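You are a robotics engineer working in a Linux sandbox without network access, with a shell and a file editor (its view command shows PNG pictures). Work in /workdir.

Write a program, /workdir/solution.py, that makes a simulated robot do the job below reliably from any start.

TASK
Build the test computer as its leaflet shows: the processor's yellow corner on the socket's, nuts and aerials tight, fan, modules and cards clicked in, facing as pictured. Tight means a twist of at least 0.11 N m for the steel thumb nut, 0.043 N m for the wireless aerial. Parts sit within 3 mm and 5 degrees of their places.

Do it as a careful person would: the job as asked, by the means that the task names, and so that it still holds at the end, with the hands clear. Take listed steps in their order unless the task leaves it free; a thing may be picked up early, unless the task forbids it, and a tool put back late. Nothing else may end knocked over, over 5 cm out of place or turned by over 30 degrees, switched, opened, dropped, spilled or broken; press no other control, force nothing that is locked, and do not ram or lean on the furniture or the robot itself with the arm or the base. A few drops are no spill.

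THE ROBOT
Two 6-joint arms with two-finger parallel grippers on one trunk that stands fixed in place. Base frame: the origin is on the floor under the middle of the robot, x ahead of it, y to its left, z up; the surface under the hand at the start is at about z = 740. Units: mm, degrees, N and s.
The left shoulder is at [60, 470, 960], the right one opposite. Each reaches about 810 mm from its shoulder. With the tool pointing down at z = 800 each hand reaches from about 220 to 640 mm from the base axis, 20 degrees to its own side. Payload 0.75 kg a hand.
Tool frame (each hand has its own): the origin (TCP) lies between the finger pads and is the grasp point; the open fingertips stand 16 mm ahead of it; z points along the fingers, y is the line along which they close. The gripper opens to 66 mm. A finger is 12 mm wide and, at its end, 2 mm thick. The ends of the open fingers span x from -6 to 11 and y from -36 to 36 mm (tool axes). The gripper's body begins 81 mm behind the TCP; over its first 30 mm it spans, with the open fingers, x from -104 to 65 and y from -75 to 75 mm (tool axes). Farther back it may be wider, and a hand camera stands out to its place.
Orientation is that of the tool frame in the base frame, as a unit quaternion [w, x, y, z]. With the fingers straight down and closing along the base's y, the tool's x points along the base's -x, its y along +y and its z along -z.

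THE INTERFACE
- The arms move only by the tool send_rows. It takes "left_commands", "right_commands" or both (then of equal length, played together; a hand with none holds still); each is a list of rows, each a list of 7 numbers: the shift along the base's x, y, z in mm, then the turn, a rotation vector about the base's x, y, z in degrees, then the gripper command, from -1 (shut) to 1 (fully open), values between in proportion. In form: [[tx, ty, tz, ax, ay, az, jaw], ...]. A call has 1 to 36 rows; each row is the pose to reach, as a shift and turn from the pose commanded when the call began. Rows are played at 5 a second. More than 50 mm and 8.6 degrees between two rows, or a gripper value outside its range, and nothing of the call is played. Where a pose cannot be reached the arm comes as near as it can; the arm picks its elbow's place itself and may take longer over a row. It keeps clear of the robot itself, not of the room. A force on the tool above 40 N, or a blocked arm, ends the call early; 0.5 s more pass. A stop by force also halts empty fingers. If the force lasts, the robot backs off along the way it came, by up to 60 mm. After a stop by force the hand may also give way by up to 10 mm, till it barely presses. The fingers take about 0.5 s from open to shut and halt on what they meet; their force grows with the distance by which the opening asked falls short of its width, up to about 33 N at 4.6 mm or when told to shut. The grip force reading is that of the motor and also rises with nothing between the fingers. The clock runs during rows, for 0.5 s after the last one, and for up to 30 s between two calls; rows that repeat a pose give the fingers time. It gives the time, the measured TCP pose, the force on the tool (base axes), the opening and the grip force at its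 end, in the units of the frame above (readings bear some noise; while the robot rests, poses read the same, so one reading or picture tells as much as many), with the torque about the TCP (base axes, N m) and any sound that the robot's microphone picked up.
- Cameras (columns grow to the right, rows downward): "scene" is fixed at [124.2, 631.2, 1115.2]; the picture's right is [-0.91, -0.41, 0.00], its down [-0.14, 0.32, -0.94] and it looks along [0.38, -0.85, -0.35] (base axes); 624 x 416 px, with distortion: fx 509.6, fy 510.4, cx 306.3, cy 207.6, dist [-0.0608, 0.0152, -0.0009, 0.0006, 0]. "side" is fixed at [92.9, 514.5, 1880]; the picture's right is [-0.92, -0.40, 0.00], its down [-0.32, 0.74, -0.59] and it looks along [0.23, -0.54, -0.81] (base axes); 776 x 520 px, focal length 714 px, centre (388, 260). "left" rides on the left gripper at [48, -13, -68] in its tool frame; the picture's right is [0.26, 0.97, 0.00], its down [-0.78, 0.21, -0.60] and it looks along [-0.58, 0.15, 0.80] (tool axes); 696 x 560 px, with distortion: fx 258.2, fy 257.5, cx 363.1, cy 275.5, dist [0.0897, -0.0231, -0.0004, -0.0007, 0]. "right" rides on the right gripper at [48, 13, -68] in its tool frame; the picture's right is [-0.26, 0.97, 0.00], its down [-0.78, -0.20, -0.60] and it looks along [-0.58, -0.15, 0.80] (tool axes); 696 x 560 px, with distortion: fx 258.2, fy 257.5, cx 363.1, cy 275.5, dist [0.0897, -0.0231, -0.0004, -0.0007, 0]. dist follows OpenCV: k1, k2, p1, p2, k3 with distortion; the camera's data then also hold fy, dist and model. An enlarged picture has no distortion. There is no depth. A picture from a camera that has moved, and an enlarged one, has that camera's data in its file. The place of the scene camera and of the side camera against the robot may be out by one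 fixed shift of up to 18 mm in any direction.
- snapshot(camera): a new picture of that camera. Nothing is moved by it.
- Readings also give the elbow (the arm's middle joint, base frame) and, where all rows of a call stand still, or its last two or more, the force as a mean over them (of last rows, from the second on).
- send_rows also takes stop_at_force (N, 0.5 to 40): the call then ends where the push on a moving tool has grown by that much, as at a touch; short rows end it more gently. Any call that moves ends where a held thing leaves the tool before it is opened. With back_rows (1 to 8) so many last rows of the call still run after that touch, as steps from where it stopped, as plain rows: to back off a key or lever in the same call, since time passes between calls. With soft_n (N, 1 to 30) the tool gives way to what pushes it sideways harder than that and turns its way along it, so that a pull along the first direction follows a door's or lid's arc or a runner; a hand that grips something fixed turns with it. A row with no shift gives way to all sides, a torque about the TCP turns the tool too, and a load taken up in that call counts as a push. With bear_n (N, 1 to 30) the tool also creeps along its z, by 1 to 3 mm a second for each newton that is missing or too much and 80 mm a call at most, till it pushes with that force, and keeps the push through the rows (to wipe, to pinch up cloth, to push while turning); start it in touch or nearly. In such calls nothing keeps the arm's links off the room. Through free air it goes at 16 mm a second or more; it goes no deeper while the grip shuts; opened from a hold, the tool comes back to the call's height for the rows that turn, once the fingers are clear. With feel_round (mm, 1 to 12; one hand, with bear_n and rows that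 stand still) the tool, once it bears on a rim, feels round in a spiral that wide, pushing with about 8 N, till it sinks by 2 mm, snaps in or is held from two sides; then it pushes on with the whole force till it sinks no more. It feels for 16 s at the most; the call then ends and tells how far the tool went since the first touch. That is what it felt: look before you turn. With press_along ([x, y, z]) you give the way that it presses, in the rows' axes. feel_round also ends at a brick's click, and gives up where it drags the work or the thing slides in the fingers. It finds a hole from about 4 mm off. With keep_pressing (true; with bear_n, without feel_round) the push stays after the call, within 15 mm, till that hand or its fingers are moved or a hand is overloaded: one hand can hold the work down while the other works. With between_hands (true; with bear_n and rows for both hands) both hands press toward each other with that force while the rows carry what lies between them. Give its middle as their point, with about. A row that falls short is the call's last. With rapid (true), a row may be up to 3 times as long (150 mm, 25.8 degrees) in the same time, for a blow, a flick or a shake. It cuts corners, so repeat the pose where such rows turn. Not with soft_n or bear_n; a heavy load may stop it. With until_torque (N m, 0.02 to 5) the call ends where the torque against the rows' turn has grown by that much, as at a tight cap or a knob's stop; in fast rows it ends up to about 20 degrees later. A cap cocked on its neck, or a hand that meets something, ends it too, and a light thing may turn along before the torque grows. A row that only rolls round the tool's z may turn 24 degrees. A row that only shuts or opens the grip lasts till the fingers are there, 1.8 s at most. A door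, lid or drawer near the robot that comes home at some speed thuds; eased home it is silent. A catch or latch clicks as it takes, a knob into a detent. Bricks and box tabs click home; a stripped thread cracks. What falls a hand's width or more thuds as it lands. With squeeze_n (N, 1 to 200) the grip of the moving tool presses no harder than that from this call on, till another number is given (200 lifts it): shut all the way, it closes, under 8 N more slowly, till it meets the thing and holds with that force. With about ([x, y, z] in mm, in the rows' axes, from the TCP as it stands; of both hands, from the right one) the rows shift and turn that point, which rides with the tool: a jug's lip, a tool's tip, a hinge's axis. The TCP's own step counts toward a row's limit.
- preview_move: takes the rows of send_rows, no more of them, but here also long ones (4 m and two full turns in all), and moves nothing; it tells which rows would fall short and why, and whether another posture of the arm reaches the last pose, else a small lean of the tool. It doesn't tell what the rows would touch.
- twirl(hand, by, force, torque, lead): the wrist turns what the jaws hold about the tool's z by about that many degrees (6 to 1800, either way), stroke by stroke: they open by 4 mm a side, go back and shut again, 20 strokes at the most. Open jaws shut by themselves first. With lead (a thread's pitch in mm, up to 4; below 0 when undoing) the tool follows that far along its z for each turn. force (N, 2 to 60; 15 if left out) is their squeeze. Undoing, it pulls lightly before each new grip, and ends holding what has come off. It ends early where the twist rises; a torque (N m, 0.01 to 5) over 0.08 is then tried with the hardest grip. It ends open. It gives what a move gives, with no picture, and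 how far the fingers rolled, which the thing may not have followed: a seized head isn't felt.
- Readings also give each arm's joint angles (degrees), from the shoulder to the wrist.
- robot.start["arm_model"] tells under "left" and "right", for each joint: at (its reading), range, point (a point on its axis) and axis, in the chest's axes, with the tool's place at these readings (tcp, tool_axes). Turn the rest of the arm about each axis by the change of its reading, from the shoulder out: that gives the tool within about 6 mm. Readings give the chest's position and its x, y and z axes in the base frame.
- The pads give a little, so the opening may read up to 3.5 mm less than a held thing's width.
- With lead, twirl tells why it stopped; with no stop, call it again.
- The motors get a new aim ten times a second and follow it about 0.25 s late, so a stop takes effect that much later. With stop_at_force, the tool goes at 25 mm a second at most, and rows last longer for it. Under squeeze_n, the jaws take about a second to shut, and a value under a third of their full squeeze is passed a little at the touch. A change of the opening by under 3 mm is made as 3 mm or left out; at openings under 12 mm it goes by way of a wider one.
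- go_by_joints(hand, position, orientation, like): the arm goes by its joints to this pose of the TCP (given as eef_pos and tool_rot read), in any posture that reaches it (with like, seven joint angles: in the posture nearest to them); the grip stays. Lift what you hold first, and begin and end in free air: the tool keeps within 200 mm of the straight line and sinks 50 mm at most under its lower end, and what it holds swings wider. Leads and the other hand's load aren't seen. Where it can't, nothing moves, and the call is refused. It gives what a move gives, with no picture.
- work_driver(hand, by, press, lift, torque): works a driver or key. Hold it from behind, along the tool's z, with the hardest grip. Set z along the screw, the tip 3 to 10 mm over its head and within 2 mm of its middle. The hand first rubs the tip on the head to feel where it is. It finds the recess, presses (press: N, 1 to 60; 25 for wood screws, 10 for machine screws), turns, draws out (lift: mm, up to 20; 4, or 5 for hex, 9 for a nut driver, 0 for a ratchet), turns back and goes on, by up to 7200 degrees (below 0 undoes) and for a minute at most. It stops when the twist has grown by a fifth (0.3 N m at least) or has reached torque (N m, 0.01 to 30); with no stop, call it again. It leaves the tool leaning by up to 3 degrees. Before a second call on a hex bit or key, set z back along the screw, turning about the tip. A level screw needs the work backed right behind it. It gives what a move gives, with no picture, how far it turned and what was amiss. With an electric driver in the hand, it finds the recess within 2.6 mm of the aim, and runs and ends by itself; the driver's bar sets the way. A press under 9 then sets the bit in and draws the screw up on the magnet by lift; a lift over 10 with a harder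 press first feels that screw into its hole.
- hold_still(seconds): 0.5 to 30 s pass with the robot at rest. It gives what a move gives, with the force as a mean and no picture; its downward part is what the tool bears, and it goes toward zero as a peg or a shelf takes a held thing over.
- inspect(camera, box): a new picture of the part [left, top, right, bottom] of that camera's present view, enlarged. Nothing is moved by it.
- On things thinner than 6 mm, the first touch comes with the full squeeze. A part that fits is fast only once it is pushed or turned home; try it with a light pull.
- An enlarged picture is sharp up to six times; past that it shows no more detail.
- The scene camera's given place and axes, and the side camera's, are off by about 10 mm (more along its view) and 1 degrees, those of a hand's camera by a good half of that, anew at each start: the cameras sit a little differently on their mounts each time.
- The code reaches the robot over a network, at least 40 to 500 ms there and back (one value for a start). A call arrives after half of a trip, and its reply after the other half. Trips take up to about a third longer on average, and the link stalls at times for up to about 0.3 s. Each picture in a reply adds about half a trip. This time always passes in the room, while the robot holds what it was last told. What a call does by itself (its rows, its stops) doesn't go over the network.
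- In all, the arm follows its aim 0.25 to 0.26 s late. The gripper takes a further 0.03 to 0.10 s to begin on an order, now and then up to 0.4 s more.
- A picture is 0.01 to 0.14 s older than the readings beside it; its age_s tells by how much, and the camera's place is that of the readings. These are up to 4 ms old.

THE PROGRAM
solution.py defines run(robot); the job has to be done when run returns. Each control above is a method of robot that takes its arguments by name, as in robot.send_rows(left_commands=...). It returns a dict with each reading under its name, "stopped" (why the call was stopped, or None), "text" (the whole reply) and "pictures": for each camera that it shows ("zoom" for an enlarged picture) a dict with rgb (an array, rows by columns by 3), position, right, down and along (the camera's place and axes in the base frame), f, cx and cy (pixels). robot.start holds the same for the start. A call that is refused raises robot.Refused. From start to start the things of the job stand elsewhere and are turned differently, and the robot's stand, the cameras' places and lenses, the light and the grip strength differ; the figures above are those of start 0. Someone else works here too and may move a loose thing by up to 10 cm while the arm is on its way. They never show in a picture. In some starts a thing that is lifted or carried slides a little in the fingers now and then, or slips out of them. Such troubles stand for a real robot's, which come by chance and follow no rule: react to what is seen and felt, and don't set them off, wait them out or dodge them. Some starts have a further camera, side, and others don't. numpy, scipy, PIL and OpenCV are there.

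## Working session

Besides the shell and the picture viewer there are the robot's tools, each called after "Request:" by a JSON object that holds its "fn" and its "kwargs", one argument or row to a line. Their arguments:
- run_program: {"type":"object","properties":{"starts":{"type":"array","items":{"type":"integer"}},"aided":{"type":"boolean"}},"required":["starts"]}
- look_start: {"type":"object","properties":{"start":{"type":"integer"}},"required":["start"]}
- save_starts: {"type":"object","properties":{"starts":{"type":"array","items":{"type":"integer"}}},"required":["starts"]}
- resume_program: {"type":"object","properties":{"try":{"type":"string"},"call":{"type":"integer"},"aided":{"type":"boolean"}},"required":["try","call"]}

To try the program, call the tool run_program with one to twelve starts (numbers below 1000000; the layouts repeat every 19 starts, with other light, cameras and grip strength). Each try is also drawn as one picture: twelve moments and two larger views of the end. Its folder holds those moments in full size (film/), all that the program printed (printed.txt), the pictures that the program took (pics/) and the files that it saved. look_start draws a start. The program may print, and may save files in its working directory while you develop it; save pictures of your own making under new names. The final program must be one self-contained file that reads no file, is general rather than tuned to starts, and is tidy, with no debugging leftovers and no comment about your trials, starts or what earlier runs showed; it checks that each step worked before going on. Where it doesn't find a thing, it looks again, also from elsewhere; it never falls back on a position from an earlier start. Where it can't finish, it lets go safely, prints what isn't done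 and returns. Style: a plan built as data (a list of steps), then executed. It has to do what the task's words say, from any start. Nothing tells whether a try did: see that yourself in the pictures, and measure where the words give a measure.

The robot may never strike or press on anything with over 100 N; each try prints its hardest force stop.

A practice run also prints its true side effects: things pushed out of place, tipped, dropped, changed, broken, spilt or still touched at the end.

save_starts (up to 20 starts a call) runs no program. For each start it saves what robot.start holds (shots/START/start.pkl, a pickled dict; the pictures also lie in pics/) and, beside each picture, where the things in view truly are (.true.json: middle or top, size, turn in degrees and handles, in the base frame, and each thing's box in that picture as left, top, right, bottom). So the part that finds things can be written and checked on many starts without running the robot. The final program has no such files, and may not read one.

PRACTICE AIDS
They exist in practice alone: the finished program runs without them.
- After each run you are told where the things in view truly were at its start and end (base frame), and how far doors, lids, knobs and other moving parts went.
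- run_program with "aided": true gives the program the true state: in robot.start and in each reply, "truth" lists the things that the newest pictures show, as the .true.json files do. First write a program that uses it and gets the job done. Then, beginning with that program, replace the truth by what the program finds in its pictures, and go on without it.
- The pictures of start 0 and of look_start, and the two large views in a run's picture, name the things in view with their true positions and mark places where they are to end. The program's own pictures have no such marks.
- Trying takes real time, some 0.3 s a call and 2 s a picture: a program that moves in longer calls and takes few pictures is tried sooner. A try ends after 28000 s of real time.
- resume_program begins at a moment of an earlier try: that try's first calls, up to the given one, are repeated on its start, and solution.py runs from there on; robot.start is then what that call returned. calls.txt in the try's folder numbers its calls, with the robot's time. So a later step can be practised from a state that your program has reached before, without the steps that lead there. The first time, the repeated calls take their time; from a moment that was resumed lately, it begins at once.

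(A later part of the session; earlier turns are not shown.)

```bash
cd /workdir && cat src/k_cell.py
```

```text
from j_arm import *


# ---------------------------------------------------------------- moving among the things

class Setback(Exception):
    """A step did not go as planned; the message says how."""


class Stopped(Setback):
    """The robot has ended a move early."""


class NoWay(Setback):
    """An arm cannot get to a pose through free air."""


class Thing:
    """Something on the table, with its pose where that is known."""

    def __init__(self, name, shape, frame=None, kind=None, veil=0.0):
        self.name, self.shape, self.frame, self.kind, self.veil = name, shape, frame, kind, veil
        self.holder, self.fitted = None, False

    @property
    def middle(self):
        return carry(self.frame, self.shape.middle)


def ball_gap(balls, others):
    """The least distance from each set of balls to some other balls."""
    flat = balls.reshape(-1, 4)
    gaps = [(cdist(flat[first:first + 8000, :3], others[:, :3]) - others[:, 3]).min(1) for first in range(0, len(flat), 8000)]
    return (np.concatenate(gaps).reshape(balls.shape[:-1]) - balls[..., 3]).min(-1)


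class Cell:
    """The robot and what it knows of the table."""

    def __init__(self, robot):
        self.robot = robot
        self.arms = [Arm(side, robot.start) for side in ("left", "right")]
        self.things, self.heard = [], ""
        for arm in self.arms:
            self.anchor(arm)

    def other(self, arm):
        return self.arms[1 - self.arms.index(arm)]

    def call(self, control, **arguments):
        reply = getattr(self.robot, control)(**arguments)
        for arm in self.arms:
            arm.note(reply)
            if arm.held and arm.held.holder is arm:
                arm.held.frame = arm.tool @ arm.in_hand
        self.heard += reply["text"]
        return reply

    def anchor(self, arm):
        """Commands the pose that holds an arm where it stands, as all later rows count from the commanded pose."""
        arm.start_afresh()
        x, y, z, w = Rotation.from_matrix(arm.command[:3, :3]).as_quat()
        with contextlib.suppress(self.robot.Refused):
            self.call("go_by_joints", hand=arm.side, position=arm.command[:3, 3].tolist(), orientation=[w, x, y, z],
                      like=np.insert(arm.read, 2, 0).tolist())

    def room(self, balls, skip=()):
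        """How far each ball is from the table and from the things that lie on it, up to 30 mm."""
        flat = balls.reshape(-1, 4)
        room = np.minimum(flat[:, 2] - flat[:, 3], 30)
        for thing in self.things:
            if thing.frame is None or thing in skip or any(arm.held is thing for arm in self.arms):
                continue
            shape = thing.shape
            top = carry(thing.frame, shape.corners)[:, 2].max()
            near = np.nonzero(flat[:, 2] - flat[:, 3] - top < room)[0]
            local = carry(inverse(thing.frame), flat[near, :3])
            close = norm(local - np.clip(local, shape.low, shape.high), axis=1) - flat[near, 3] < room[near]
            near, local = near[close], local[close]
            for part in range(0, len(near), 8000):
                some = near[part:part + 8000]
                room[some] = np.minimum(room[some], depth_in(shape.solids, local[part:part + 8000]).min(1) - flat[some, 3])
        return room.reshape(balls.shape[:-1])

    def load_balls(self, arm, gap=None):
        """Balls that fill a gripper and what it holds, in its tool frame."""
        balls = hand_balls(arm.sign, arm.gap if gap is None else gap)
        return np.vstack([balls, carry_balls(arm.in_hand, arm.held.shape.balls)]) if arm.held else balls

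    def arm_balls(self, arm, with_load=True):
        balls = self.load_balls(arm) if with_load else hand_balls(arm.sign, arm.gap)
        return np.vstack([carry_balls(arm.tool, balls), arm.link_balls(arm.read)])

    def send(self, arm, reads, gaps=None, loads=None, relax=False, **options):
        """Plays joint readings to be reached, one a row, with the jaws' openings and the joint torques to push with.

        With relax, the command ends in the middle of the joints' friction, where they do not creep.
        """
        poses = []
        for index, read in enumerate(reads):
            arm.lean = np.clip(arm.lean + (read - arm.aim) / 0.08, -1, 1)
            arm.trim = arm.trim * np.exp(-np.abs(read - arm.aim).max() / 25)
            arm.aim = read
            aim = read + arm.lag(read, arm.lean) + arm.trim + (0 if loads is None else loads[index] / STIFFNESS)
            poses.append(chain(arm.sign, aim)[0])
        if relax:
            arm.lean = arm.lean * 0.0
            poses.append(chain(arm.sign, arm.aim + arm.lag(arm.aim, arm.lean) + arm.trim)[0])
        gaps = [arm.jaw] * len(poses) if gaps is None else gaps
        rows, last = [], arm.command
        for frame, gap in zip(poses, gaps):
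            distance, angle = apart(last, frame)
            rows += [(step, gap) for step in between(last, frame, int(max(distance / 48, angle / 8.3)) + 1)]
            last = frame
        while rows:
            count = next((index for index, (frame, _) in enumerate(rows[:36]) if apart(arm.command, frame)[1] > 160), 36)
            batch, rows = rows[:count], rows[count:]
            commands = [[*offset(arm.command, frame), float(np.clip(gap / 33 - 1, -1, 1))] for frame, gap in batch]
            reply = self.call("send_rows", **{arm.side + "_commands": commands}, **options)
            arm.command, arm.jaw = batch[-1]
            if reply["stopped"]:
                self.anchor(arm)
                raise Stopped(f"the {arm.side} arm was {reply['stopped']}")
        return reply

    def line(self, arm, frame, pace=12, **options):
        """Moves the tool straight to a pose, by so many millimetres a row."""
        start = arm.tool_at(arm.aim)
        distance, angle = apart(start, frame)
        reads = [arm.read_for(step) for step in between(start, frame, int(max(distance, 4 * angle) / pace) + 1)]
        if not np.isfinite(reads).all():
            raise Setback(f"the {arm.side} arm does not reach")
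        return self.send(arm, reads + reads[-1:] * 2, **options)

    def trim(self, arm, share=0.6):
        """Corrects the commands to come by a share of how far the tool now is from its aim."""
        change = share * arm.correction(offset(arm.tool, arm.tool_at(arm.aim)))
        arm.lean = np.where(np.abs(change) > 0.15, np.sign(change), arm.lean)
        arm.trim = np.clip(arm.trim + change, -1.5, 1.5)

    def close_in(self, arm, frame, direction, stops=(9, 4), relax=False):
        """Comes to a pose along a direction, stopping short of it to make up for the arm's sag and friction."""
        direction = np.asarray(direction)
        if (frame[:3, 3] - arm.tool[:3, 3]) @ direction < stops[0] + 3:
            self.line(arm, shifted(frame, -(stops[0] + 6) * direction), 7)
        for short in stops:
            self.line(arm, shifted(frame, -short * direction), 7)
            self.trim(arm)
        return self.line(arm, frame, 5, relax=relax)

    def land(self, arm, frame, direction, stops, points, tolerance):
        """Closes in on a pose till some points of the tool miss their places by little, sideways and along the way."""
        for attempt in range(5):
            self.close_in(arm, frame, direction, stops if attempt == 0 else stops[-2:], relax=True)
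            miss = carry(arm.tool, points) - carry(frame, points)
            along = miss @ direction
            aside = norm(miss - np.outer(along, direction), axis=1)
            if (np.array([aside.max(), abs(along.mean())]) < np.multiply(tolerance, 1 + 0.25 * attempt)).all():
                return

    def way_is_free(self, arm, start, end, meeting):
        """Whether a way that is straight in the joints leaves room; less will do near its ends."""
        count = int(np.abs((end - start) * [1, 1, 0.8, 0.4, 0.4, 0.3]).max() / 1.5) + 2
        reads = np.linspace(start, end, count)
        base, bend = arm.base, arm.bend((start + end) / 2)
        balls = carry_balls(np.array([base @ chain(arm.sign, read + bend)[0] for read in reads]), self.load_balls(arm))
        gone, left = (norm(balls[..., :3] - balls[index, :, :3], axis=-1) for index in (0, -1))
        room = self.room(balls)
        if (room < np.minimum(np.minimum(room[0] + 0.25 * gone, np.maximum(room[-1], 0) + 0.25 * left) - 1.5, 16)).any():
            return False
        others = self.arm_balls(self.other(arm))
        others = others[others[:, 3] > 4]
        if ball_gap(np.array([arm.link_balls(read) for read in reads[::3]]), others).min() < 12:
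            return False
        large = balls[0, :, 3] > 4
        room = ball_gap(balls[:, large, None], others)
        near_end = np.maximum(room[-1], 3) + 0.3 * left[:, large] if meeting else np.inf
        return (room > np.minimum(np.minimum(room[0] + 0.3 * gone[:, large], near_end) - 1.5, 24)).all()

    def raised(self, arm, read, height):
        """The posture that lifts the tool by a height, drawn toward the shoulder as far as its reach needs."""
        tool = arm.tool_at(read)
        inward = unit((arm.shoulder - tool[:3, 3]) * [1, 1, 0])
        for draw in (0, 20, 50, 100):
            frame = shifted(tool, draw * inward + [0, 0, height])
            if arm.margin(frame) > -4:
                return arm.read_for(frame)
        return read - np.array([0, 0.12, 0, 0, 0, 0]) * height

    def route(self, arm, goal, meeting=False):
        """Postures by which an arm gets to a posture without touching anything, or None."""
        known = {}

        def free(start, end):
            key = start.tobytes() + end.tobytes()
            if key not in known:
                known[key] = self.way_is_free(arm, start, end, meeting and end is goal)
            return known[key]
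        heights = sorted(itertools.product((0, 40, 90, 160), repeat=2), key=sum)
        for by_way_of in ([], [arm.rest]) if np.isfinite(goal).all() else ():
            for up, down in heights:
                way = ([arm.aim] + [self.raised(arm, arm.aim, up)] * (up > 0) + by_way_of
                       + [self.raised(arm, goal, down)] * (down > 0) + [goal])
                if all(free(start, end) for start, end in zip(way, way[1:])):
                    return way
        return None

    def go(self, arm, goal):
        """Takes an arm to a posture through free air, moving the other arm aside if need be."""
        other = self.other(arm)
        way = self.route(arm, goal, other.held is not None)
        if way is None and not other.held and np.abs(other.read - other.rest).max() > 5:
            self.follow(other, self.route(other, other.rest))
            way = self.route(arm, goal)
        self.follow(arm, way)

    def follow(self, arm, way):
        if way is None:
            raise NoWay(f"no free way for the {arm.side} arm")
        reads, arm.local = [], np.eye(4)
        for start, end in zip(way, way[1:]):
            sweep = np.abs((end - start) * [10, 10, 8, 5, 5, 4.5]).max()
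            count = int(sweep / (26 if arm.held else 36)) + 2
            share = np.arange(1, count + 1) / count
            reads += list(start + np.outer(share - 0.09 * np.sin(2 * np.pi * share), end - start))
        self.send(arm, reads + reads[-1:] * 2, relax=True)

    def travel(self, arm, frame):
        self.go(arm, arm.read_for(frame))

    def press(self, arm, frames, point, forces):
        """Goes through some poses while it pushes down, at a point of the world, with a force for each."""
        reads = [arm.read_for(frame) for frame in frames]
        if not np.isfinite(reads).all():
            raise Setback(f"the {arm.side} arm does not reach")
        _, points, axes = chain(arm.sign, reads[-1])
        load = torques(points, axes, carry(inverse(arm.base), point), -arm.base[2, :3])
        return self.send(arm, reads, loads=np.outer(np.broadcast_to(forces, len(reads)), load))

    def jaws(self, arm, gap, **options):
        """Opens or shuts a gripper where it stands."""
        commands = [[0.0] * 6 + [float(np.clip(gap / 33 - 1, -1, 1))]] * 2
        arm.jaw = gap
        return self.call("send_rows", **{arm.side + "_commands": commands}, **options)

    # ------------------------------------------------------------ looking

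    def view_of(self, arm, picture):
        """A hand camera's picture, placed in the world, and the joint readings that it was taken at."""
        camera = pose(picture["position"], square(np.stack([picture[axis] for axis in ("right", "down", "along")], 1)))
        read = unchain(arm.sign, camera @ inverse(arm.mount))
        view = View(picture, arm.tool_at(read) @ arm.eye)
        view.arm, view.read, view.picture, view.mat = arm, read, picture, arm.mat
        mask_fingers(view, arm.tool_at(read), arm.gap)
        other = self.other(arm)
        balls = np.vstack([carry_balls(other.tool, BODY_BALLS), other.link_balls(other.read)])
        for *middle, radius in carry_balls(inverse(view.camera), balls):
            if middle[2] > 0.5 * norm(middle):
                cv2.circle(view.free, view.pixels(np.array(middle)).astype(int).tolist(),
                           int(view.focal[0] * radius / middle[2]), 0, -1)
        mask_fingers(view, other.tool, other.gap, 1.5)
        return view

    def look(self, arm, doubt=(2, 0.3)):
        """Takes a picture; where the mainboard shows in it, the arm's errors are learnt from that."""
        arm.local = np.eye(4)
        view = self.view_of(arm, self.robot.snapshot(camera=arm.side)["pictures"][arm.side])
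        found = board_by_specks(view, *doubt, tries=int(20 + 60 * doubt[1]))
        view.anchored = found is not None and found[1] >= 14
        view.doubt = 0.15 if view.anchored else 0.7
        if view.anchored:
            arm.learn(view.read, found[0], found[2])
            view.camera = inverse(found[0]) @ view.camera
            arm.local = view.camera @ inverse(arm.tool_at(view.read) @ arm.eye)
        return view

    def zoom(self, view, points, margin=8):
        """Adds to a view that was just taken an enlarged picture of some points, where that shows more."""
        pixels = view.project(points)
        low, high = np.maximum(pixels.min(0) - margin, 0), np.minimum(pixels.max(0) + margin, view.size - 1)
        share = max(((high - low) / view.size).max(), 1 / 6)
        if (high <= low).any() or share > 0.6:
            return view
        half = share * (view.size - 1) / 2
        middle = np.clip((low + high) / 2, half, view.size - 1 - half)
        corners = np.r_[middle - half, middle + half].round().astype(int).tolist()
        picture = self.robot.inspect(camera=view.arm.side, box=corners)["pictures"]["zoom"]
        scale = 0.5 if share < 0.3 else 0.75
        view.close = self.view_of(view.arm, dict(
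            picture, rgb=cv2.resize(picture["rgb"], None, fx=scale, fy=scale, interpolation=cv2.INTER_AREA),
            f=picture["f"] * scale, fy=picture.get("fy", picture["f"]) * scale,
            cx=(picture["cx"] + 0.5) * scale - 0.5, cy=(picture["cy"] + 0.5) * scale - 0.5))
        view.close.doubt = view.doubt
        return view
```

```bash
cd /workdir && cat src/p_hold.py src/q_build.py
```

```text
from o_plan import *


# ---------------------------------------------------------------- taking, passing on and letting go

DOWN = np.array([0, 0, -1.0])
PINCH = pose((3.5, 0, 12))
BACKS = (45, 30, 60, 80, 100, 18)       # from how far back a hand may come in


def above(frame, height):
    return shifted(frame, -height * DOWN)


def backed(tool, distance):
    return tool @ pose((0, 0, -distance))


def pinched(arm, in_hand):
    """The pose in the hand that is nearest to a given one and lies flat between the pads."""
    nominal = inverse(PINCH) @ inverse(arm.grip)
    step = offset(np.eye(4), inverse(PINCH) @ in_hand @ inverse(nominal))
    return PINCH @ nudged(np.eye(4), step * [1, 0, 1, 0, 1, 0]) @ nominal


def hiders(cell, part):
    return [(thing.shape.solids, thing.frame) for thing in cell.things if thing.frame is not None and thing is not part
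            and norm(thing.middle - part.middle) < thing.shape.radius + part.shape.radius + 60]


def measure(cell, part, views):
    """Fits a held part's pose in the hand to some views, that hand's first; gives how well the edges support it."""
    arm, shape = part.holder, part.shape
    pinch, expected = arm.tool @ PINCH, arm.tool @ pinched(arm, arm.in_hand)
    slopes = block_diag(pinch[:3, :3].T, pinch[:3, :3].T)
    slopes[:3, 3:] = pinch[:3, :3].T @ np.radians(np.cross(np.eye(3), pinch[:3, 3] - expected[:3, 3])).T
    belief = slopes.T @ trust((4, 0.3, 4), (1.5, 8, 1.5)) @ slopes
    sharp, own = [view.close or view for view in views], views[0].doubt
    for view, enlarged in zip(views, sharp):
        enlarged.doubt = 0.1 if view.arm is arm else np.hypot(own, view.doubt)
    slides = np.random.default_rng(0).normal(size=(1500, 6)) * [3, 0, 3, 0, 7, 0]
    frames = np.array([pinch @ nudged(np.eye(4), slide) for slide in slides]) @ inverse(pinch) @ expected
    frames = frames[np.argsort(-Search(views, [], [], (0, 0), (5, 5)).edge_score(shape, frames, sharp, 100))[:3]]
    others = hiders(cell, part)
    frame, support = max((fit(shape, start, sharp, (1.5, 1, 0.6, 0.35, 0.25), (expected, belief), others)
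                          for start in (expected, *frames)), key=lambda found: found[1])
    arm.in_hand, part.frame = inverse(arm.tool) @ frame, frame
    return support


def around(part, frame=None):
    """Points that frame a part in a picture."""
    shape = part.shape
    return carry(part.frame if frame is None else frame, shape.middle + 1.2 * (shape.corners - shape.middle))


def check_hold(cell, arm):
    """Makes sure that a part is still between the fingers."""
    part = arm.held
    if part and not -4.5 < arm.gap - arm.width < 2.5:
        arm.held, part.holder = None, None
        part.frame = None
        raise Setback(f"the {part.name} has slipped from the {arm.side} hand")


def come_near(cell, arm, poses):
    """Takes an arm through free air to the first of some poses that it can get to."""
    for frame in poses:
        if arm.margin(frame) > -1:
            with contextlib.suppress(NoWay):
                return cell.travel(arm, frame)
    raise NoWay(f"no free way for the {arm.side} arm")


def take(cell, arm, part, grip, width, gap):
    """Closes a hand on a part, whether that lies or is held out by the other hand."""
    cell.jaws(arm, gap)
    come_near(cell, arm, [backed(part.frame @ grip, back) for back in BACKS])
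    view = close_view(cell, arm, around(part)).sharpest(part.middle)
    view.doubt = 0.05
    place, support = fit(part.shape, part.frame, [view], (2, 1.2, 0.7, 0.4), (part.frame, trust(1.2, 2)), hiders(cell, part))
    if support < 0.3:
        raise Setback(f"the {part.name} is not where it was")
    tool = place @ grip
    cell.land(arm, tool, tool[:3, 2], (14, 8, 4), [(0, 0, TIP)], (1.3, 1.1))
    arm.grip, arm.width = grip, width
    if gap > width + 9:
        cell.jaws(arm, width + 6)
    in_hand = pinched(arm, inverse(arm.tool) @ place)
    cell.jaws(arm, 0)
    if not -4.5 < arm.gap - width < 4:
        cell.jaws(arm, gap)
        draw_back(cell, arm, part)
        raise Setback(f"the {arm.side} hand did not get hold of the {part.name}")
    arm.held, arm.in_hand, arm.width, part.holder = part, in_hand, max(width, arm.gap), arm


def draw_back(cell, arm, part):
    """Draws an open hand back from a part, as far as it takes to be clear of it."""
    tool, balls = arm.tool_at(arm.aim), hand_balls(arm.sign, arm.gap)
    skin = carry(inverse(tool) @ part.frame, part.shape.skin)
    within = TIP - skin[np.abs(skin[:, 0]) < 30, 2].min(initial=TIP)
    for back in (max(40, within + 12), 40, 25, 15):
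        way = np.array(between(tool, backed(tool, back), 5))
        if arm.margin(way[-1]) > -2 and (back == 15 or cell.room(carry_balls(way, balls), [part]).min() > 0):
            return cell.line(arm, way[-1], 8, relax=True)


def let_go(cell, arm, gap, place=None):
    """Opens a hand and draws it back; the part stays at a place, or in the other hand."""
    part, arm.held = arm.held, None
    if part.holder is arm:
        part.holder, part.frame = None, place
    cell.jaws(arm, gap)
    draw_back(cell, arm, part)


def pick_up(cell, arm, part, grips):
    _, tools, gaps = hold_costs(cell, arm, part, part.frame, grips)
    part.frame = tools[0] @ inverse(grips.frames[0])
    take(cell, arm, part, grips.frames[0], grips.widths[0], gaps[0])
    cell.line(arm, above(arm.tool_at(arm.aim), 20), 5, relax=True)
    check_hold(cell, arm)
    measure(cell, part, [close_view(cell, arm, around(part))])


def carry_over(cell, part, place, heights):
    """Brings a held part over a place; gives the one of its like poses that suits the hand, and the opening there."""
    arm = part.holder
    grips = cell.grips[part.kind].with_taken(inverse(arm.in_hand), arm.width).only([-1])
    _, tools, gaps = hold_costs(cell, arm, part, place, grips)
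    come_near(cell, arm, [above(tools[0], height) for height in heights])
    check_hold(cell, arm)
    return tools[0] @ arm.in_hand, max(gaps[0], min(arm.width + 6, OPEN))


def ease_down(cell, part, place, low, patience):
    """Lowers a held part to a height over a place, and stirs it where it sticks; gives the height that it gets to."""
    arm, stuck = part.holder, 0
    grip, height = inverse(arm.in_hand), part.frame[2, 3] - place[2, 3]
    while height > low + 0.7 and stuck <= patience:
        if stuck < 2:
            lower = above(place, max(height - 3.5, low - 0.5)) @ grip
            cell.press(arm, [lower] * 3, place[:3, 3], 2 * stuck)
        else:
            angles, radius = np.arange(1, 17) * np.pi / 4, 0.8 * (stuck - 1)
            stirs = np.c_[np.cos(angles), np.sin(angles), np.zeros((16, 3)), np.sin(1.5 * angles) * 40 / (30 + part.shape.radius)]
            frames = [nudged(above(place, height - 1), radius * stir) @ grip for stir in (*stirs, *np.zeros((2, 6)))]
            cell.press(arm, frames, place[:3, 3], 2.5)
        before, height = height, part.frame[2, 3] - place[2, 3]
        stuck = stuck + 1 if height > before - 0.7 else 0
    return height


def put_down(cell, part, place):
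    arm = part.holder
    place, gap = carry_over(cell, part, place, (20, 15, 30))
    measure(cell, part, [close_view(cell, arm, around(part))])
    cell.close_in(arm, above(place, 2) @ inverse(arm.in_hand), DOWN, (10, 5))
    ease_down(cell, part, place, -0.5, 1)
    let_go(cell, arm, gap, place)


def hand_over(cell, part, grip, width, place):
    giver, taker = part.holder, cell.other(part.holder)
    cell.travel(giver, place @ inverse(giver.in_hand))
    check_hold(cell, giver)
    measure(cell, part, [close_view(cell, giver, around(part))])
    take(cell, taker, part, grip, width, min(width + 10, OPEN))
    let_go(cell, giver, min(giver.width + 10, OPEN))
    check_hold(cell, taker)
    measure(cell, part, [close_view(cell, taker, around(part))])


def bring(cell, part, goal, pushed=False):
    """Takes a part from grip to grip till it is held by one that suits a goal; without a goal, sets it aside."""
    for _ in range(12):
        if not part.holder:
            locate(cell, part)
        arm, grips, action, target = Transfer(cell, part, goal, pushed).solve()
        if not part.holder:
            pick_up(cell, arm, part, grips)
        elif action == "hand over":
            hand_over(cell, part, *target)
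        elif action == "put down":
            put_down(cell, part, target)
            if goal is None:
                return
        else:
            return
    raise Setback(f"the {part.name} does not get into a fitting grip")
from p_hold import *


# ---------------------------------------------------------------- building the parts in

def foot_of(part):
    """Some points at the lower end of a part, in its own frame."""
    low = part.shape.points[part.shape.points[:, 2] < 5]
    return low[pick_some(12, len(low))]


def both_views(cell, arms, points):
    return [close_view(cell, arm, points) for arm in arms if arm]


def push_home(cell, part, place):
    """Pushes a held part down harder and harder till it clicks; gives whether it did."""
    arm, force = part.holder, 0
    cell.heard = ""
    for more in (4, 8, 12, 16, 20, 24, 28, 31, 34):
        height = part.frame[2, 3] - place[2, 3]
        tool = above(place, max(height - 1, 0)) @ inverse(arm.in_hand)
        cell.press(arm, [tool] * 4, place[:3, 3], [(force + more) / 2, more, more, more])
        force = more
        if "snap" in cell.heard:
            break
    tool = above(place, max(part.frame[2, 3] - place[2, 3], 0)) @ inverse(arm.in_hand)
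    cell.press(arm, [tool] * 4, place[:3, 3], force * np.array([0.6, 0.3, 0, 0]))
    return "snap" in cell.heard


def misfit(part, place, frame):
    """How far a pose is from a place, sideways, in height and in angle."""
    step = offset(place, frame)
    angle = np.degrees(np.arccos(min(frame[2, 2], 1))) if part.kind.round else norm(step[3:])
    return np.array([norm(step[:2]), abs(step[2]), angle])


def check_seat(cell, part, place, arms, allowed):
    """Makes sure by the look of it that a part sits in its place."""
    views = [view.close or view for view in both_views(cell, arms, around(part, place))]
    frame, support = fit(part.shape, place, views, (2.5, 1.5, 1, 0.6, 0.35), (place, trust(1.5, 3)), hiders(cell, part))
    if support < 0.3 or (misfit(part, place, frame) > allowed).any():
        part.frame = place
        locate(cell, part)
        if (misfit(part, place, part.frame) > allowed).any():
            raise Setback(f"the {part.name} does not sit in its place")
    part.frame = place


def set_in(cell, part, step):
    """Lines a held part up with its place, lowers it, clicks it in where that is asked, and lets go."""
    arm, foot = part.holder, foot_of(part)
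    place, gap = carry_over(cell, part, step.place, step.mouth + np.array([14, 20, 9]))
    watcher = vantage(cell, [cell.other(arm)], part, carry(part.frame, foot), [(arm.tool @ arm.eye)[:3, 3]], -0.5)
    for attempt in range(4):
        measure(cell, part, both_views(cell, (arm, watcher), around(part)))
        tool = place @ inverse(arm.in_hand)
        cell.land(arm, above(tool, step.mouth + 2.5), DOWN, (8, 4), carry(arm.in_hand, foot), (step.play, 2))
        height = ease_down(cell, part, place, step.catch, 4)
        check_hold(cell, arm)
        if height < step.catch + max(1.2, 0.25 * (step.mouth - step.catch)):
            break
        cell.line(arm, above(tool, step.mouth + 14), 5, relax=True)
    else:
        raise Setback(f"the {part.name} does not go in")
    clicked = step.catch and push_home(cell, part, place)
    let_go(cell, arm, gap, place)
    if step.catch and not clicked:
        raise Setback(f"the {part.name} has not clicked in")
    check_seat(cell, part, place, (arm, watcher), (2.5, 2.5, 4.5) if clicked else (1.8, 1.5, 3))


def longest_run(good):
    """Where the longest stretch of true values begins, and its length, for each row."""
    lengths = np.zeros((len(good), good.shape[1] + 1), int)
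    for column in reversed(range(good.shape[1])):
        lengths[:, column] = (lengths[:, column + 1] + 1) * good[:, column]
    return lengths.argmax(1), lengths.max(1)


def best_stroke(cell, part, seat):
    """The arm, opening and tool poses, in the part's frame, that turn a round part clockwise by the most at one go."""
    grips = cell.grips[part.kind]
    grips = grips.only(grips.frames[:, 2, 2] < -0.25)
    turns = np.array([pose(rotation=rz(-angle)) for angle in range(0, 720, STROKE_STEP)])
    poses = turns @ grips.frames[:, None]
    prices = 25 * grips.flaws + 150 * (1 + grips.frames[:, 2, 2])
    options, best = [], (-np.inf, None)
    for arm in cell.arms:
        good = arm.margin(pose((0, 0, 8)) @ part.frame @ poses) > 2
        good[good] = arm.margin(seat @ poses[good]) > 2
        worths = np.minimum(STROKE_STEP * longest_run(good)[1], 290) - prices
        options += [(worth, arm, index, good[index]) for index, worth in enumerate(worths) if good[index].any()]
    for hope, arm, index, good in sorted(options, key=lambda option: -option[0])[:150]:
        for spare, price in ((14, 0), (8, 25)) if hope > best[0] else ():
            balls = hand_balls(arm.sign, grips.widths[index] + spare)
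            room = cell.room(carry_balls(seat @ poses[index, :len(turns) // 2], balls), [part]) - needed_room(balls)
            (first,), (count,) = longest_run(good[None] & np.tile(room.min(1) > 2, 2))
            count = min(count, 290 // STROKE_STEP)
            worth = STROKE_STEP * count - prices[index] - price
            if count > 3 and worth > best[0]:
                best = worth, (arm, grips.widths[index], spare, poses[index, first:first + count])
    if best[1] is None:
        raise Setback(f"there is no room to turn the {part.name}")
    return best[1]


STROKE_STEP = 6


def tighten(cell, part, step):
    """Turns a part down its thread, stroke by stroke, till two fresh grips in a row meet the twist that is asked."""
    thread, start = step.thread, step.place
    seat = above(start, -thread.travel)
    arm, width, spare, stroke = best_stroke(cell, part, seat)
    cell.go(cell.other(arm), cell.other(arm).rest)
    cell.jaws(arm, width + spare)
    come_near(cell, arm, [backed(start @ stroke[0], back) for back in BACKS])
    turned, stops, place = 0.0, 0, start
    while stops < 2:
        if turned > 360 * (1.6 * thread.travel / thread.pitch + 1):
            raise Setback(f"the {part.name} does not get tight")
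        cell.look(arm)
        tool = place @ stroke[0]
        if (np.abs(carry(inverse(tool), arm.tool[:3, 3])) > (2, 1.3, 2.5)).any():
            cell.land(arm, tool, tool[:3, 2], (14, 8, 4) if turned == 0 else (7, 3.5), [(0, 0, TIP)], (1.3, 2))
        cell.jaws(arm, 0, squeeze_n=thread.squeeze)
        if not -4.5 < arm.gap - width < 2.5:
            cell.jaws(arm, width + spare, squeeze_n=200)
            draw_back(cell, arm, part)
            raise Setback(f"the {arm.side} hand did not get hold of the {part.name}")
        try:
            cell.send(arm, [arm.read_for(place @ grip) for grip in stroke[1:]], until_torque=thread.twist)
            done, stops = len(stroke) - 1, 0
        except Stopped as stop:
            done = np.argmin([apart(place @ grip, arm.tool)[1] for grip in stroke])
            stops = (stops + 1 if done <= 4 else 1) * ("torque" in str(stop))
        cell.jaws(arm, width + spare, squeeze_n=200)
        turned += STROKE_STEP * max(done, 1)
        place = part.frame = above(start, -min(thread.pitch * turned / 360, thread.travel))
        if stops < 2:
            cell.send(arm, [arm.read_for(place @ grip) for grip in [*stroke[done::-1], stroke[0]]], relax=True)
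    draw_back(cell, arm, part)
    check_seat(cell, part, seat, (arm,), (2.5, 2, 4.5))
```

```bash
cd /workdir && cat src/r_run.py src/o_plan.py
```

```text
from q_build import *


# ---------------------------------------------------------------- the job

class Thread(typing.NamedTuple):
    travel: float       # how far the part goes down its thread
    pitch: float
    squeeze: float      # the grip, which slips before the thread can strip
    twist: float        # the torque at which a stroke ends


class Step(typing.NamedTuple):
    title: str
    kind: Kind
    place: np.ndarray   # where the part comes to sit; one with a thread, before it is turned
    mouth: float        # how far above that it enters
    play: float         # by how much it may miss sideways there
    catch: float = 0.0  # how far above its place it meets a catch that it has to be pushed past
    thread: Thread = None


def card_step(title, kind, slot):
    x, y, length, width = SLOTS[slot]
    return Step(title, kind, pose((x, y, SLOT_TOP - TAB), rz(0 if length > width else -90)), TAB, 0.9, catch=4.5)


PLAN = [
    Step("processor into its socket", PROCESSOR, pose((*SOCKET, 33.6)), 3, 0.7),
    Step("heat sink onto the studs", SINK, pose((*SOCKET, 39.6)), 15, 0.9),
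    *[Step(f"{which} thumb nut tight", NUT, pose((*stud, 47)), 8.4, 0.7, thread=Thread(4.9, 0.8, 200, 0.13))
      for which, stud in zip(("near", "far"), STUDS)],
    Step("fan clicked onto the heat sink", FAN, pose((*SOCKET, 62.8)), 6.5, 0.6, catch=4.5),
    card_step("left memory stick clicked in", MEMORY, "left memory"),
    card_step("right memory stick clicked in", MEMORY, "right memory"),
    card_step("orange module clicked in", ORANGE, "orange"),
    card_step("yellow module clicked in", YELLOW, "yellow"),
    card_step("graphics card clicked in", GRAPHICS, "graphics"),
    card_step("sound card clicked in", SOUND, "sound"),
    *[Step(f"{which} aerial tight", AERIAL, pose((*post, 44)), 6.2, 0.8, thread=Thread(1.8, 0.6, 26, 0.06))
      for which, post in zip(("far", "near"), POSTS[::-1])],
]


def covers(part, other):
    """Whether another part lies on a part or over it."""
    lifted = np.vstack([carry(above(part.frame, height), part.shape.skin[::3]) for height in (6, 12, 20)])
    return depth_in(other.shape.solids, carry(inverse(other.frame), lifted)).min() < -1


def choose_part(cell, step):
    """The part for a step: one that is in hand, else the nearest of its kind that lies free."""
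    loose = [thing for thing in cell.things if thing.kind and not thing.fitted]

    def trouble(part):
        if part.frame is None:
            return 2000
        covered = any(other is not part and other.frame is not None and covers(part, other) for other in loose)
        return norm(part.middle - step.place[:3, 3]) + 1000 * covered - 5000 * bool(part.holder)
    return min((part for part in loose if part.kind is step.kind), key=trouble)


def clear_round(cell, part, reach):
    """Sets aside the loose parts that lie on a part, or within some reach of it."""
    for other in cell.things:
        if other.kind and other is not part and not other.fitted and other.frame is not None and part.frame is not None:
            gap = ball_gap(carry_balls(other.frame, other.shape.balls), carry_balls(part.frame, part.shape.balls)) + 9
            if other.holder or covers(part, other) or gap < reach:
                bring(cell, other, None)


def recover(cell):
    """Gets the hands clear of whatever went wrong."""
    for arm in cell.arms:
        with contextlib.suppress(Setback):
            check_hold(cell, arm)


def carry_out(cell, step):
    part = None
    for attempt in range(8):
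        try:
            if not (part and part.fitted):
                part = choose_part(cell, step)
                if not part.holder:
                    clear_round(cell, part, 0)
                bring(cell, part, step.place, step.catch > 0)
                set_in(cell, part, step)
                part.fitted = True
            if step.thread:
                tighten(cell, part, step)
            return
        except Setback as setback:
            print(f"{step.title}: {setback}")
            recover(cell)
    raise Setback("it has failed too often")


def run(robot):
    cell, done = Cell(robot), 0
    try:
        take_stock(cell)
        for step in PLAN:
            carry_out(cell, step)
            done += 1
    except (Setback, robot.Refused) as setback:
        print(f"Not done, as {setback}: " + ", ".join(step.title for step in PLAN[done:]))
from n_scene import *


# ---------------------------------------------------------------- choosing the grips that bring a part to its place

PUT_DOWN, HAND_OVER = 7.0, 6.0      # what a change of grip costs


def free_map(cell, without):
    """How far each 5 mm square of the table lies from things and from edges."""
    free = np.zeros((181, 91), np.uint8)
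    free[5:-5, 5:-13] = 1
    for thing in cell.things:
        if thing.frame is None or thing in without or thing.name in ("deck", "leaflet"):
            continue
        for solid in thing.shape.solids:
            corners = carry(thing.frame, solid[:3] + solid[3:6] * grid((-1, 1), (-1, 1), (-1, 1)))
            outline = cv2.convexHull(map_cells(corners).astype(np.int32))
            if corners[:, 2].max() > MAT + 1 or thing.kind:
                cv2.fillConvexPoly(free, outline, 0)
            cv2.polylines(free, [outline], True, 0, 1 + int(max(corners[:, 2].max() - 60, 0) / 6))
    return 5 * cv2.distanceTransform(free, cv2.DIST_L2, 3)


def map_cells(points):
    return np.clip((points[..., :2] + [225, 450]) / 5 + 0.5, 0, [90, 180]).astype(int)


def stations(cell, part, without):
    """Poses in which a part can be put down for a while, within reach of both arms or near one of them."""
    shape, free = part.shape, free_map(cell, without)
    spots = grid(range(-190, 160, 10), range(-420, 421, 10), (0,))
    spots[:, 2] = MAT * (depth_in(TRAY.solids[:1], spots)[:, 0] < 0)
    distances = np.array([norm((spots - arm.shoulder)[:, :2], axis=1) for arm in cell.arms])
    strains = np.vstack([np.maximum(np.abs(distances - 440) - 40, 0), np.maximum(distances.max(0) - 520, 0)])
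    places = [holder for holder in part.kind.holders if not any(
        thing.frame is not None and thing not in without and thing.kind
        and ball_gap(carry_balls(holder, shape.balls), carry_balls(thing.frame, thing.shape.balls)) < 0 for thing in cell.things)]
    for up in part.kind.stands:
        height = np.abs(up) @ (shape.high - shape.middle)
        for yaw in [0] if up in UP and part.kind.round else range(0, 360, 30):
            lying = pose((0, 0, height), rz(yaw) @ turn(90 * np.cross(up, UP[0]))) @ pose(-shape.middle)
            columns, rows = np.moveaxis(map_cells(spots[:, None] + carry(lying, shape.feet[:, :3])), -1, 0)
            room = free[rows, columns].min(1)
            worth = np.where(room > 7, np.minimum(room, 40) - 0.3 * strains, -np.inf)
            places += [shifted(lying, spots[index]) for index in set(worth.argmax(1)) if room[index] > 7]
    return places


def pair_costs(grips):
    """What it costs for two hands to hold a part by each two grips, and the turn of the second that does best."""
    hands = np.array([carry_balls(frame, coarse_hand(width + 10)) for frame, width in zip(grips.frames, grips.widths)])
    turns = grips.alike[::3] if grips.kind.round else grips.alike[:1]
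    costs = np.full((len(turns), len(hands), len(hands)), np.inf)
    for cost, turning in zip(costs, turns):
        others = carry_balls(turning, hands.reshape(-1, 4))
        for row, hand, frame in zip(cost, hands, grips.frames):
            room = (cdist(hand[:, :3], others[:, :3]) - hand[:, 3:] - others[:, 3]).min(0).reshape(len(hands), -1).min(1)
            alike = (turning @ grips.frames)[:, :3, 2] @ frame[:3, 2]
            row[:] = np.where((room > 2) & (alike < 0.6), HAND_OVER + 5 * np.exp(-np.abs(room) / 5) + alike ** 2, np.inf)
    return costs.min(0), turns[costs.argmin(0)]


def meeting(cell, part, frames, widths):
    """A low pose of a part at which the left and the right hand can hold it by a grip each, or None."""
    backed = [frame @ np.array([pose((0, 0, -back)) for back in (0, 15, 30, 50)]) for frame in frames]
    hands = [hand_balls(arm.sign, min(width + 10, OPEN)) for arm, width in zip(cell.arms, widths)]
    if min(ball_gap(carry_balls(backed[one], hands[one]), carry_balls(frames[1 - one], hands[1 - one])).min()
           for one in (0, 1)) < 2.5:
        return None
    left, right = frames[0][:3, 2], frames[1][:3, 2]
    across = unit(right - left)
    below = unit(left + right + 0.01 * frames[0][:3, 0] - across * (across @ (0.01 * frames[0][:3, 0])))
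    upright = inverse(pose((frames[0][:3, 3] + frames[1][:3, 3]) / 2, np.c_[np.cross(below, across), across, -below]))
    middle = (cell.arms[0].shoulder + cell.arms[1].shoulder) / 2
    places = np.array([pose((middle[0] + x, middle[1] + y, z), rz(heading) @ rx(lean) @ ry(-tip)) @ upright
                       for x, y, z, heading, lean, tip in grid((260, 330, 400), (-60, 0, 60), range(90, 260, 30), (-25, 0, 25),
                                                               (-25, 0, 25), (-30, 0, 30, 60, 90))])
    margin = np.min([arm.margin(places @ tool) for arm, tools in zip(cell.arms, backed) for tool in tools[::3]], 0)
    worth = np.minimum(margin, 20) - 0.15 * (places @ inverse(upright))[:, 2, 3]
    places = places[margin > 4][np.argsort(-worth[margin > 4])]
    balls = np.vstack([carry_balls(frame, coarse_hand(width + 10)) for frame, width in zip(frames, widths)]
                      + [part.shape.balls[::3]])
    free = cell.room(carry_balls(places, balls), [part]).min(1) > 22 if len(places) else np.zeros(0, bool)
    return places[free.argmax()] if free.any() else None


class Transfer:
    """The cheapest chain of grips that takes a part to a goal; without a goal, to any free spot."""

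    def __init__(self, cell, part, goal, pushed=False):
        self.cell, self.part, self.goal = cell, part, goal
        self.grips = cell.grips[part.kind]
        if part.holder:
            self.grips = self.grips.with_taken(inverse(part.holder.in_hand), part.holder.width)
        self.start, self.end = np.full((2, 2, len(self.grips.frames)), np.inf)
        if part.holder:
            self.start[cell.arms.index(part.holder), -1] = 0
        else:
            self.start = self.costs_at(part.frame) + self.grips.flaws
        if goal is not None:
            self.end = self.costs_at(goal) + np.where(pushed & ~self.grips.pushes, 2 * HAND_OVER, 0)

    def costs_at(self, place):
        return np.array([hold_costs(self.cell, arm, self.part, place, self.grips)[0] for arm in self.cell.arms])

    def keep_some_grips(self):
        """Goes on with the grips that suit the start or the end best, and an even share of the others."""
        count = len(self.grips.frames)
        some = set(pick_some(130, count)) | {count - 1}
        for costs in (*self.start, *(self.end + self.grips.flaws)):
            order = np.argsort(costs)[:np.isfinite(costs).sum()]
            some |= set(order[:25]) | set(order[pick_some(45, len(order))])
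        some = sorted(some)
        self.grips, self.start, self.end = self.grips.only(some), self.start[:, some], self.end[:, some]

    def chain(self, tables, pairs):
        """The cheapest way as a cost and a list of (side, grip, what follows, where or to which grip)."""
        values = [self.end if self.goal is not None else tables.min(0, initial=np.inf)]
        for _ in range(3):
            anew = values[-1] + self.grips.flaws
            waiting = PUT_DOWN + (tables + anew).min((1, 2), initial=np.inf)
            values.append(np.min([values[0], (tables + waiting[:, None, None]).min(0, initial=np.inf),
                                  (pairs + anew[::-1, None]).min(2)], 0))
        side, grip = np.unravel_index((self.start + values[-1]).argmin(), self.start.shape)
        cost, links = self.start[side, grip] + values[-1][side, grip], []
        while np.isfinite(cost) and values[-1][side, grip] < values[0][side, grip]:
            value, anew = values.pop()[side, grip], values[-1] + self.grips.flaws
            takers = pairs[grip] + anew[1 - side]
            if takers.min() <= value + 1e-6:
                links.append((side, grip, "hand over", takers.argmin()))
                side, grip = 1 - side, takers.argmin()
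            else:
                totals = tables[:, side, grip, None, None] + tables + anew
                station, *taker = np.unravel_index(totals.argmin(), totals.shape)
                links.append((side, grip, "put down", station))
                side, grip = taker
        last = ("set in", None) if self.goal is not None else ("put down", tables[:, side, grip].argmin() if len(tables) else 0)
        return cost, links + [(side, grip, *last)]

    def solve(self):
        """The first grip, what follows on it, and for that the place, or the other hand's grip and the meeting."""
        cell, part = self.cell, self.part
        direct = self.start + self.end
        if direct.min() < min(self.start.min() + (self.end + self.grips.flaws).min() + HAND_OVER, 1e9) + 3 * bool(part.holder):
            side, grip = np.unravel_index(direct.argmin(), direct.shape)
            return cell.arms[side], self.grips.only([grip]), "set in", self.goal
        if not np.isfinite(self.start).any() or not (self.goal is None or np.isfinite(self.end).any()):
            raise Setback(f"there is no room to hold the {part.name}")
        self.keep_some_grips()
        places = stations(cell, part, [part] * (self.goal is not None or part.holder is not None))
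        tables = np.array([[rough_costs(arm, place, self.grips) for arm in cell.arms] for place in places])
        tables = tables.reshape(-1, *self.start.shape)
        (pairs, turns), checked, meetings = pair_costs(self.grips), set(), {}
        for _ in range(80):
            cost, links = self.chain(tables, pairs)
            if not np.isfinite(cost):
                break
            sound = True
            for side, grip, action, detail in links:
                if action == "put down" and detail not in checked:
                    checked.add(detail)
                    tables[detail], sound = self.costs_at(places[detail]), False
                if action == "hand over":
                    frames = [self.grips.frames[grip], turns[grip, detail] @ self.grips.frames[detail]]
                    order = slice(None, None, 1 - 2 * side)
                    place = meeting(cell, part, frames[order], self.grips.widths[[grip, detail]][order])
                    meetings[grip, detail] = frames[1], self.grips.widths[detail], place
                    if place is None:
                        pairs[grip, detail], sound = np.inf, False
            if sound:
                side, grip, action, detail = links[0]
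                self.links = cost, links
                target = self.goal if action == "set in" else places[detail] if action == "put down" else meetings[grip, detail]
                return cell.arms[side], self.grips.only([grip]), action, target
        raise Setback(f"no chain of grips takes the {part.name} to its place")


def rough_costs(arm, place, grips):
    """The least that each grip may cost on a part that lies free at a place."""
    costs, tools = reach_costs(arm, place, grips, 20)
    level = carry(place, grips.kind.shape.feet[:, :3])[:, 2].min()
    some = np.isfinite(costs)
    balls = carry_balls(tools[some], np.vstack([BODY_BALLS, [(56, 0, -86, 22)]]))
    costs[some] += np.where((balls[..., 2] - balls[..., 3]).min(1) > level + 4, 0.7, np.inf)
    return costs.min(0)
```

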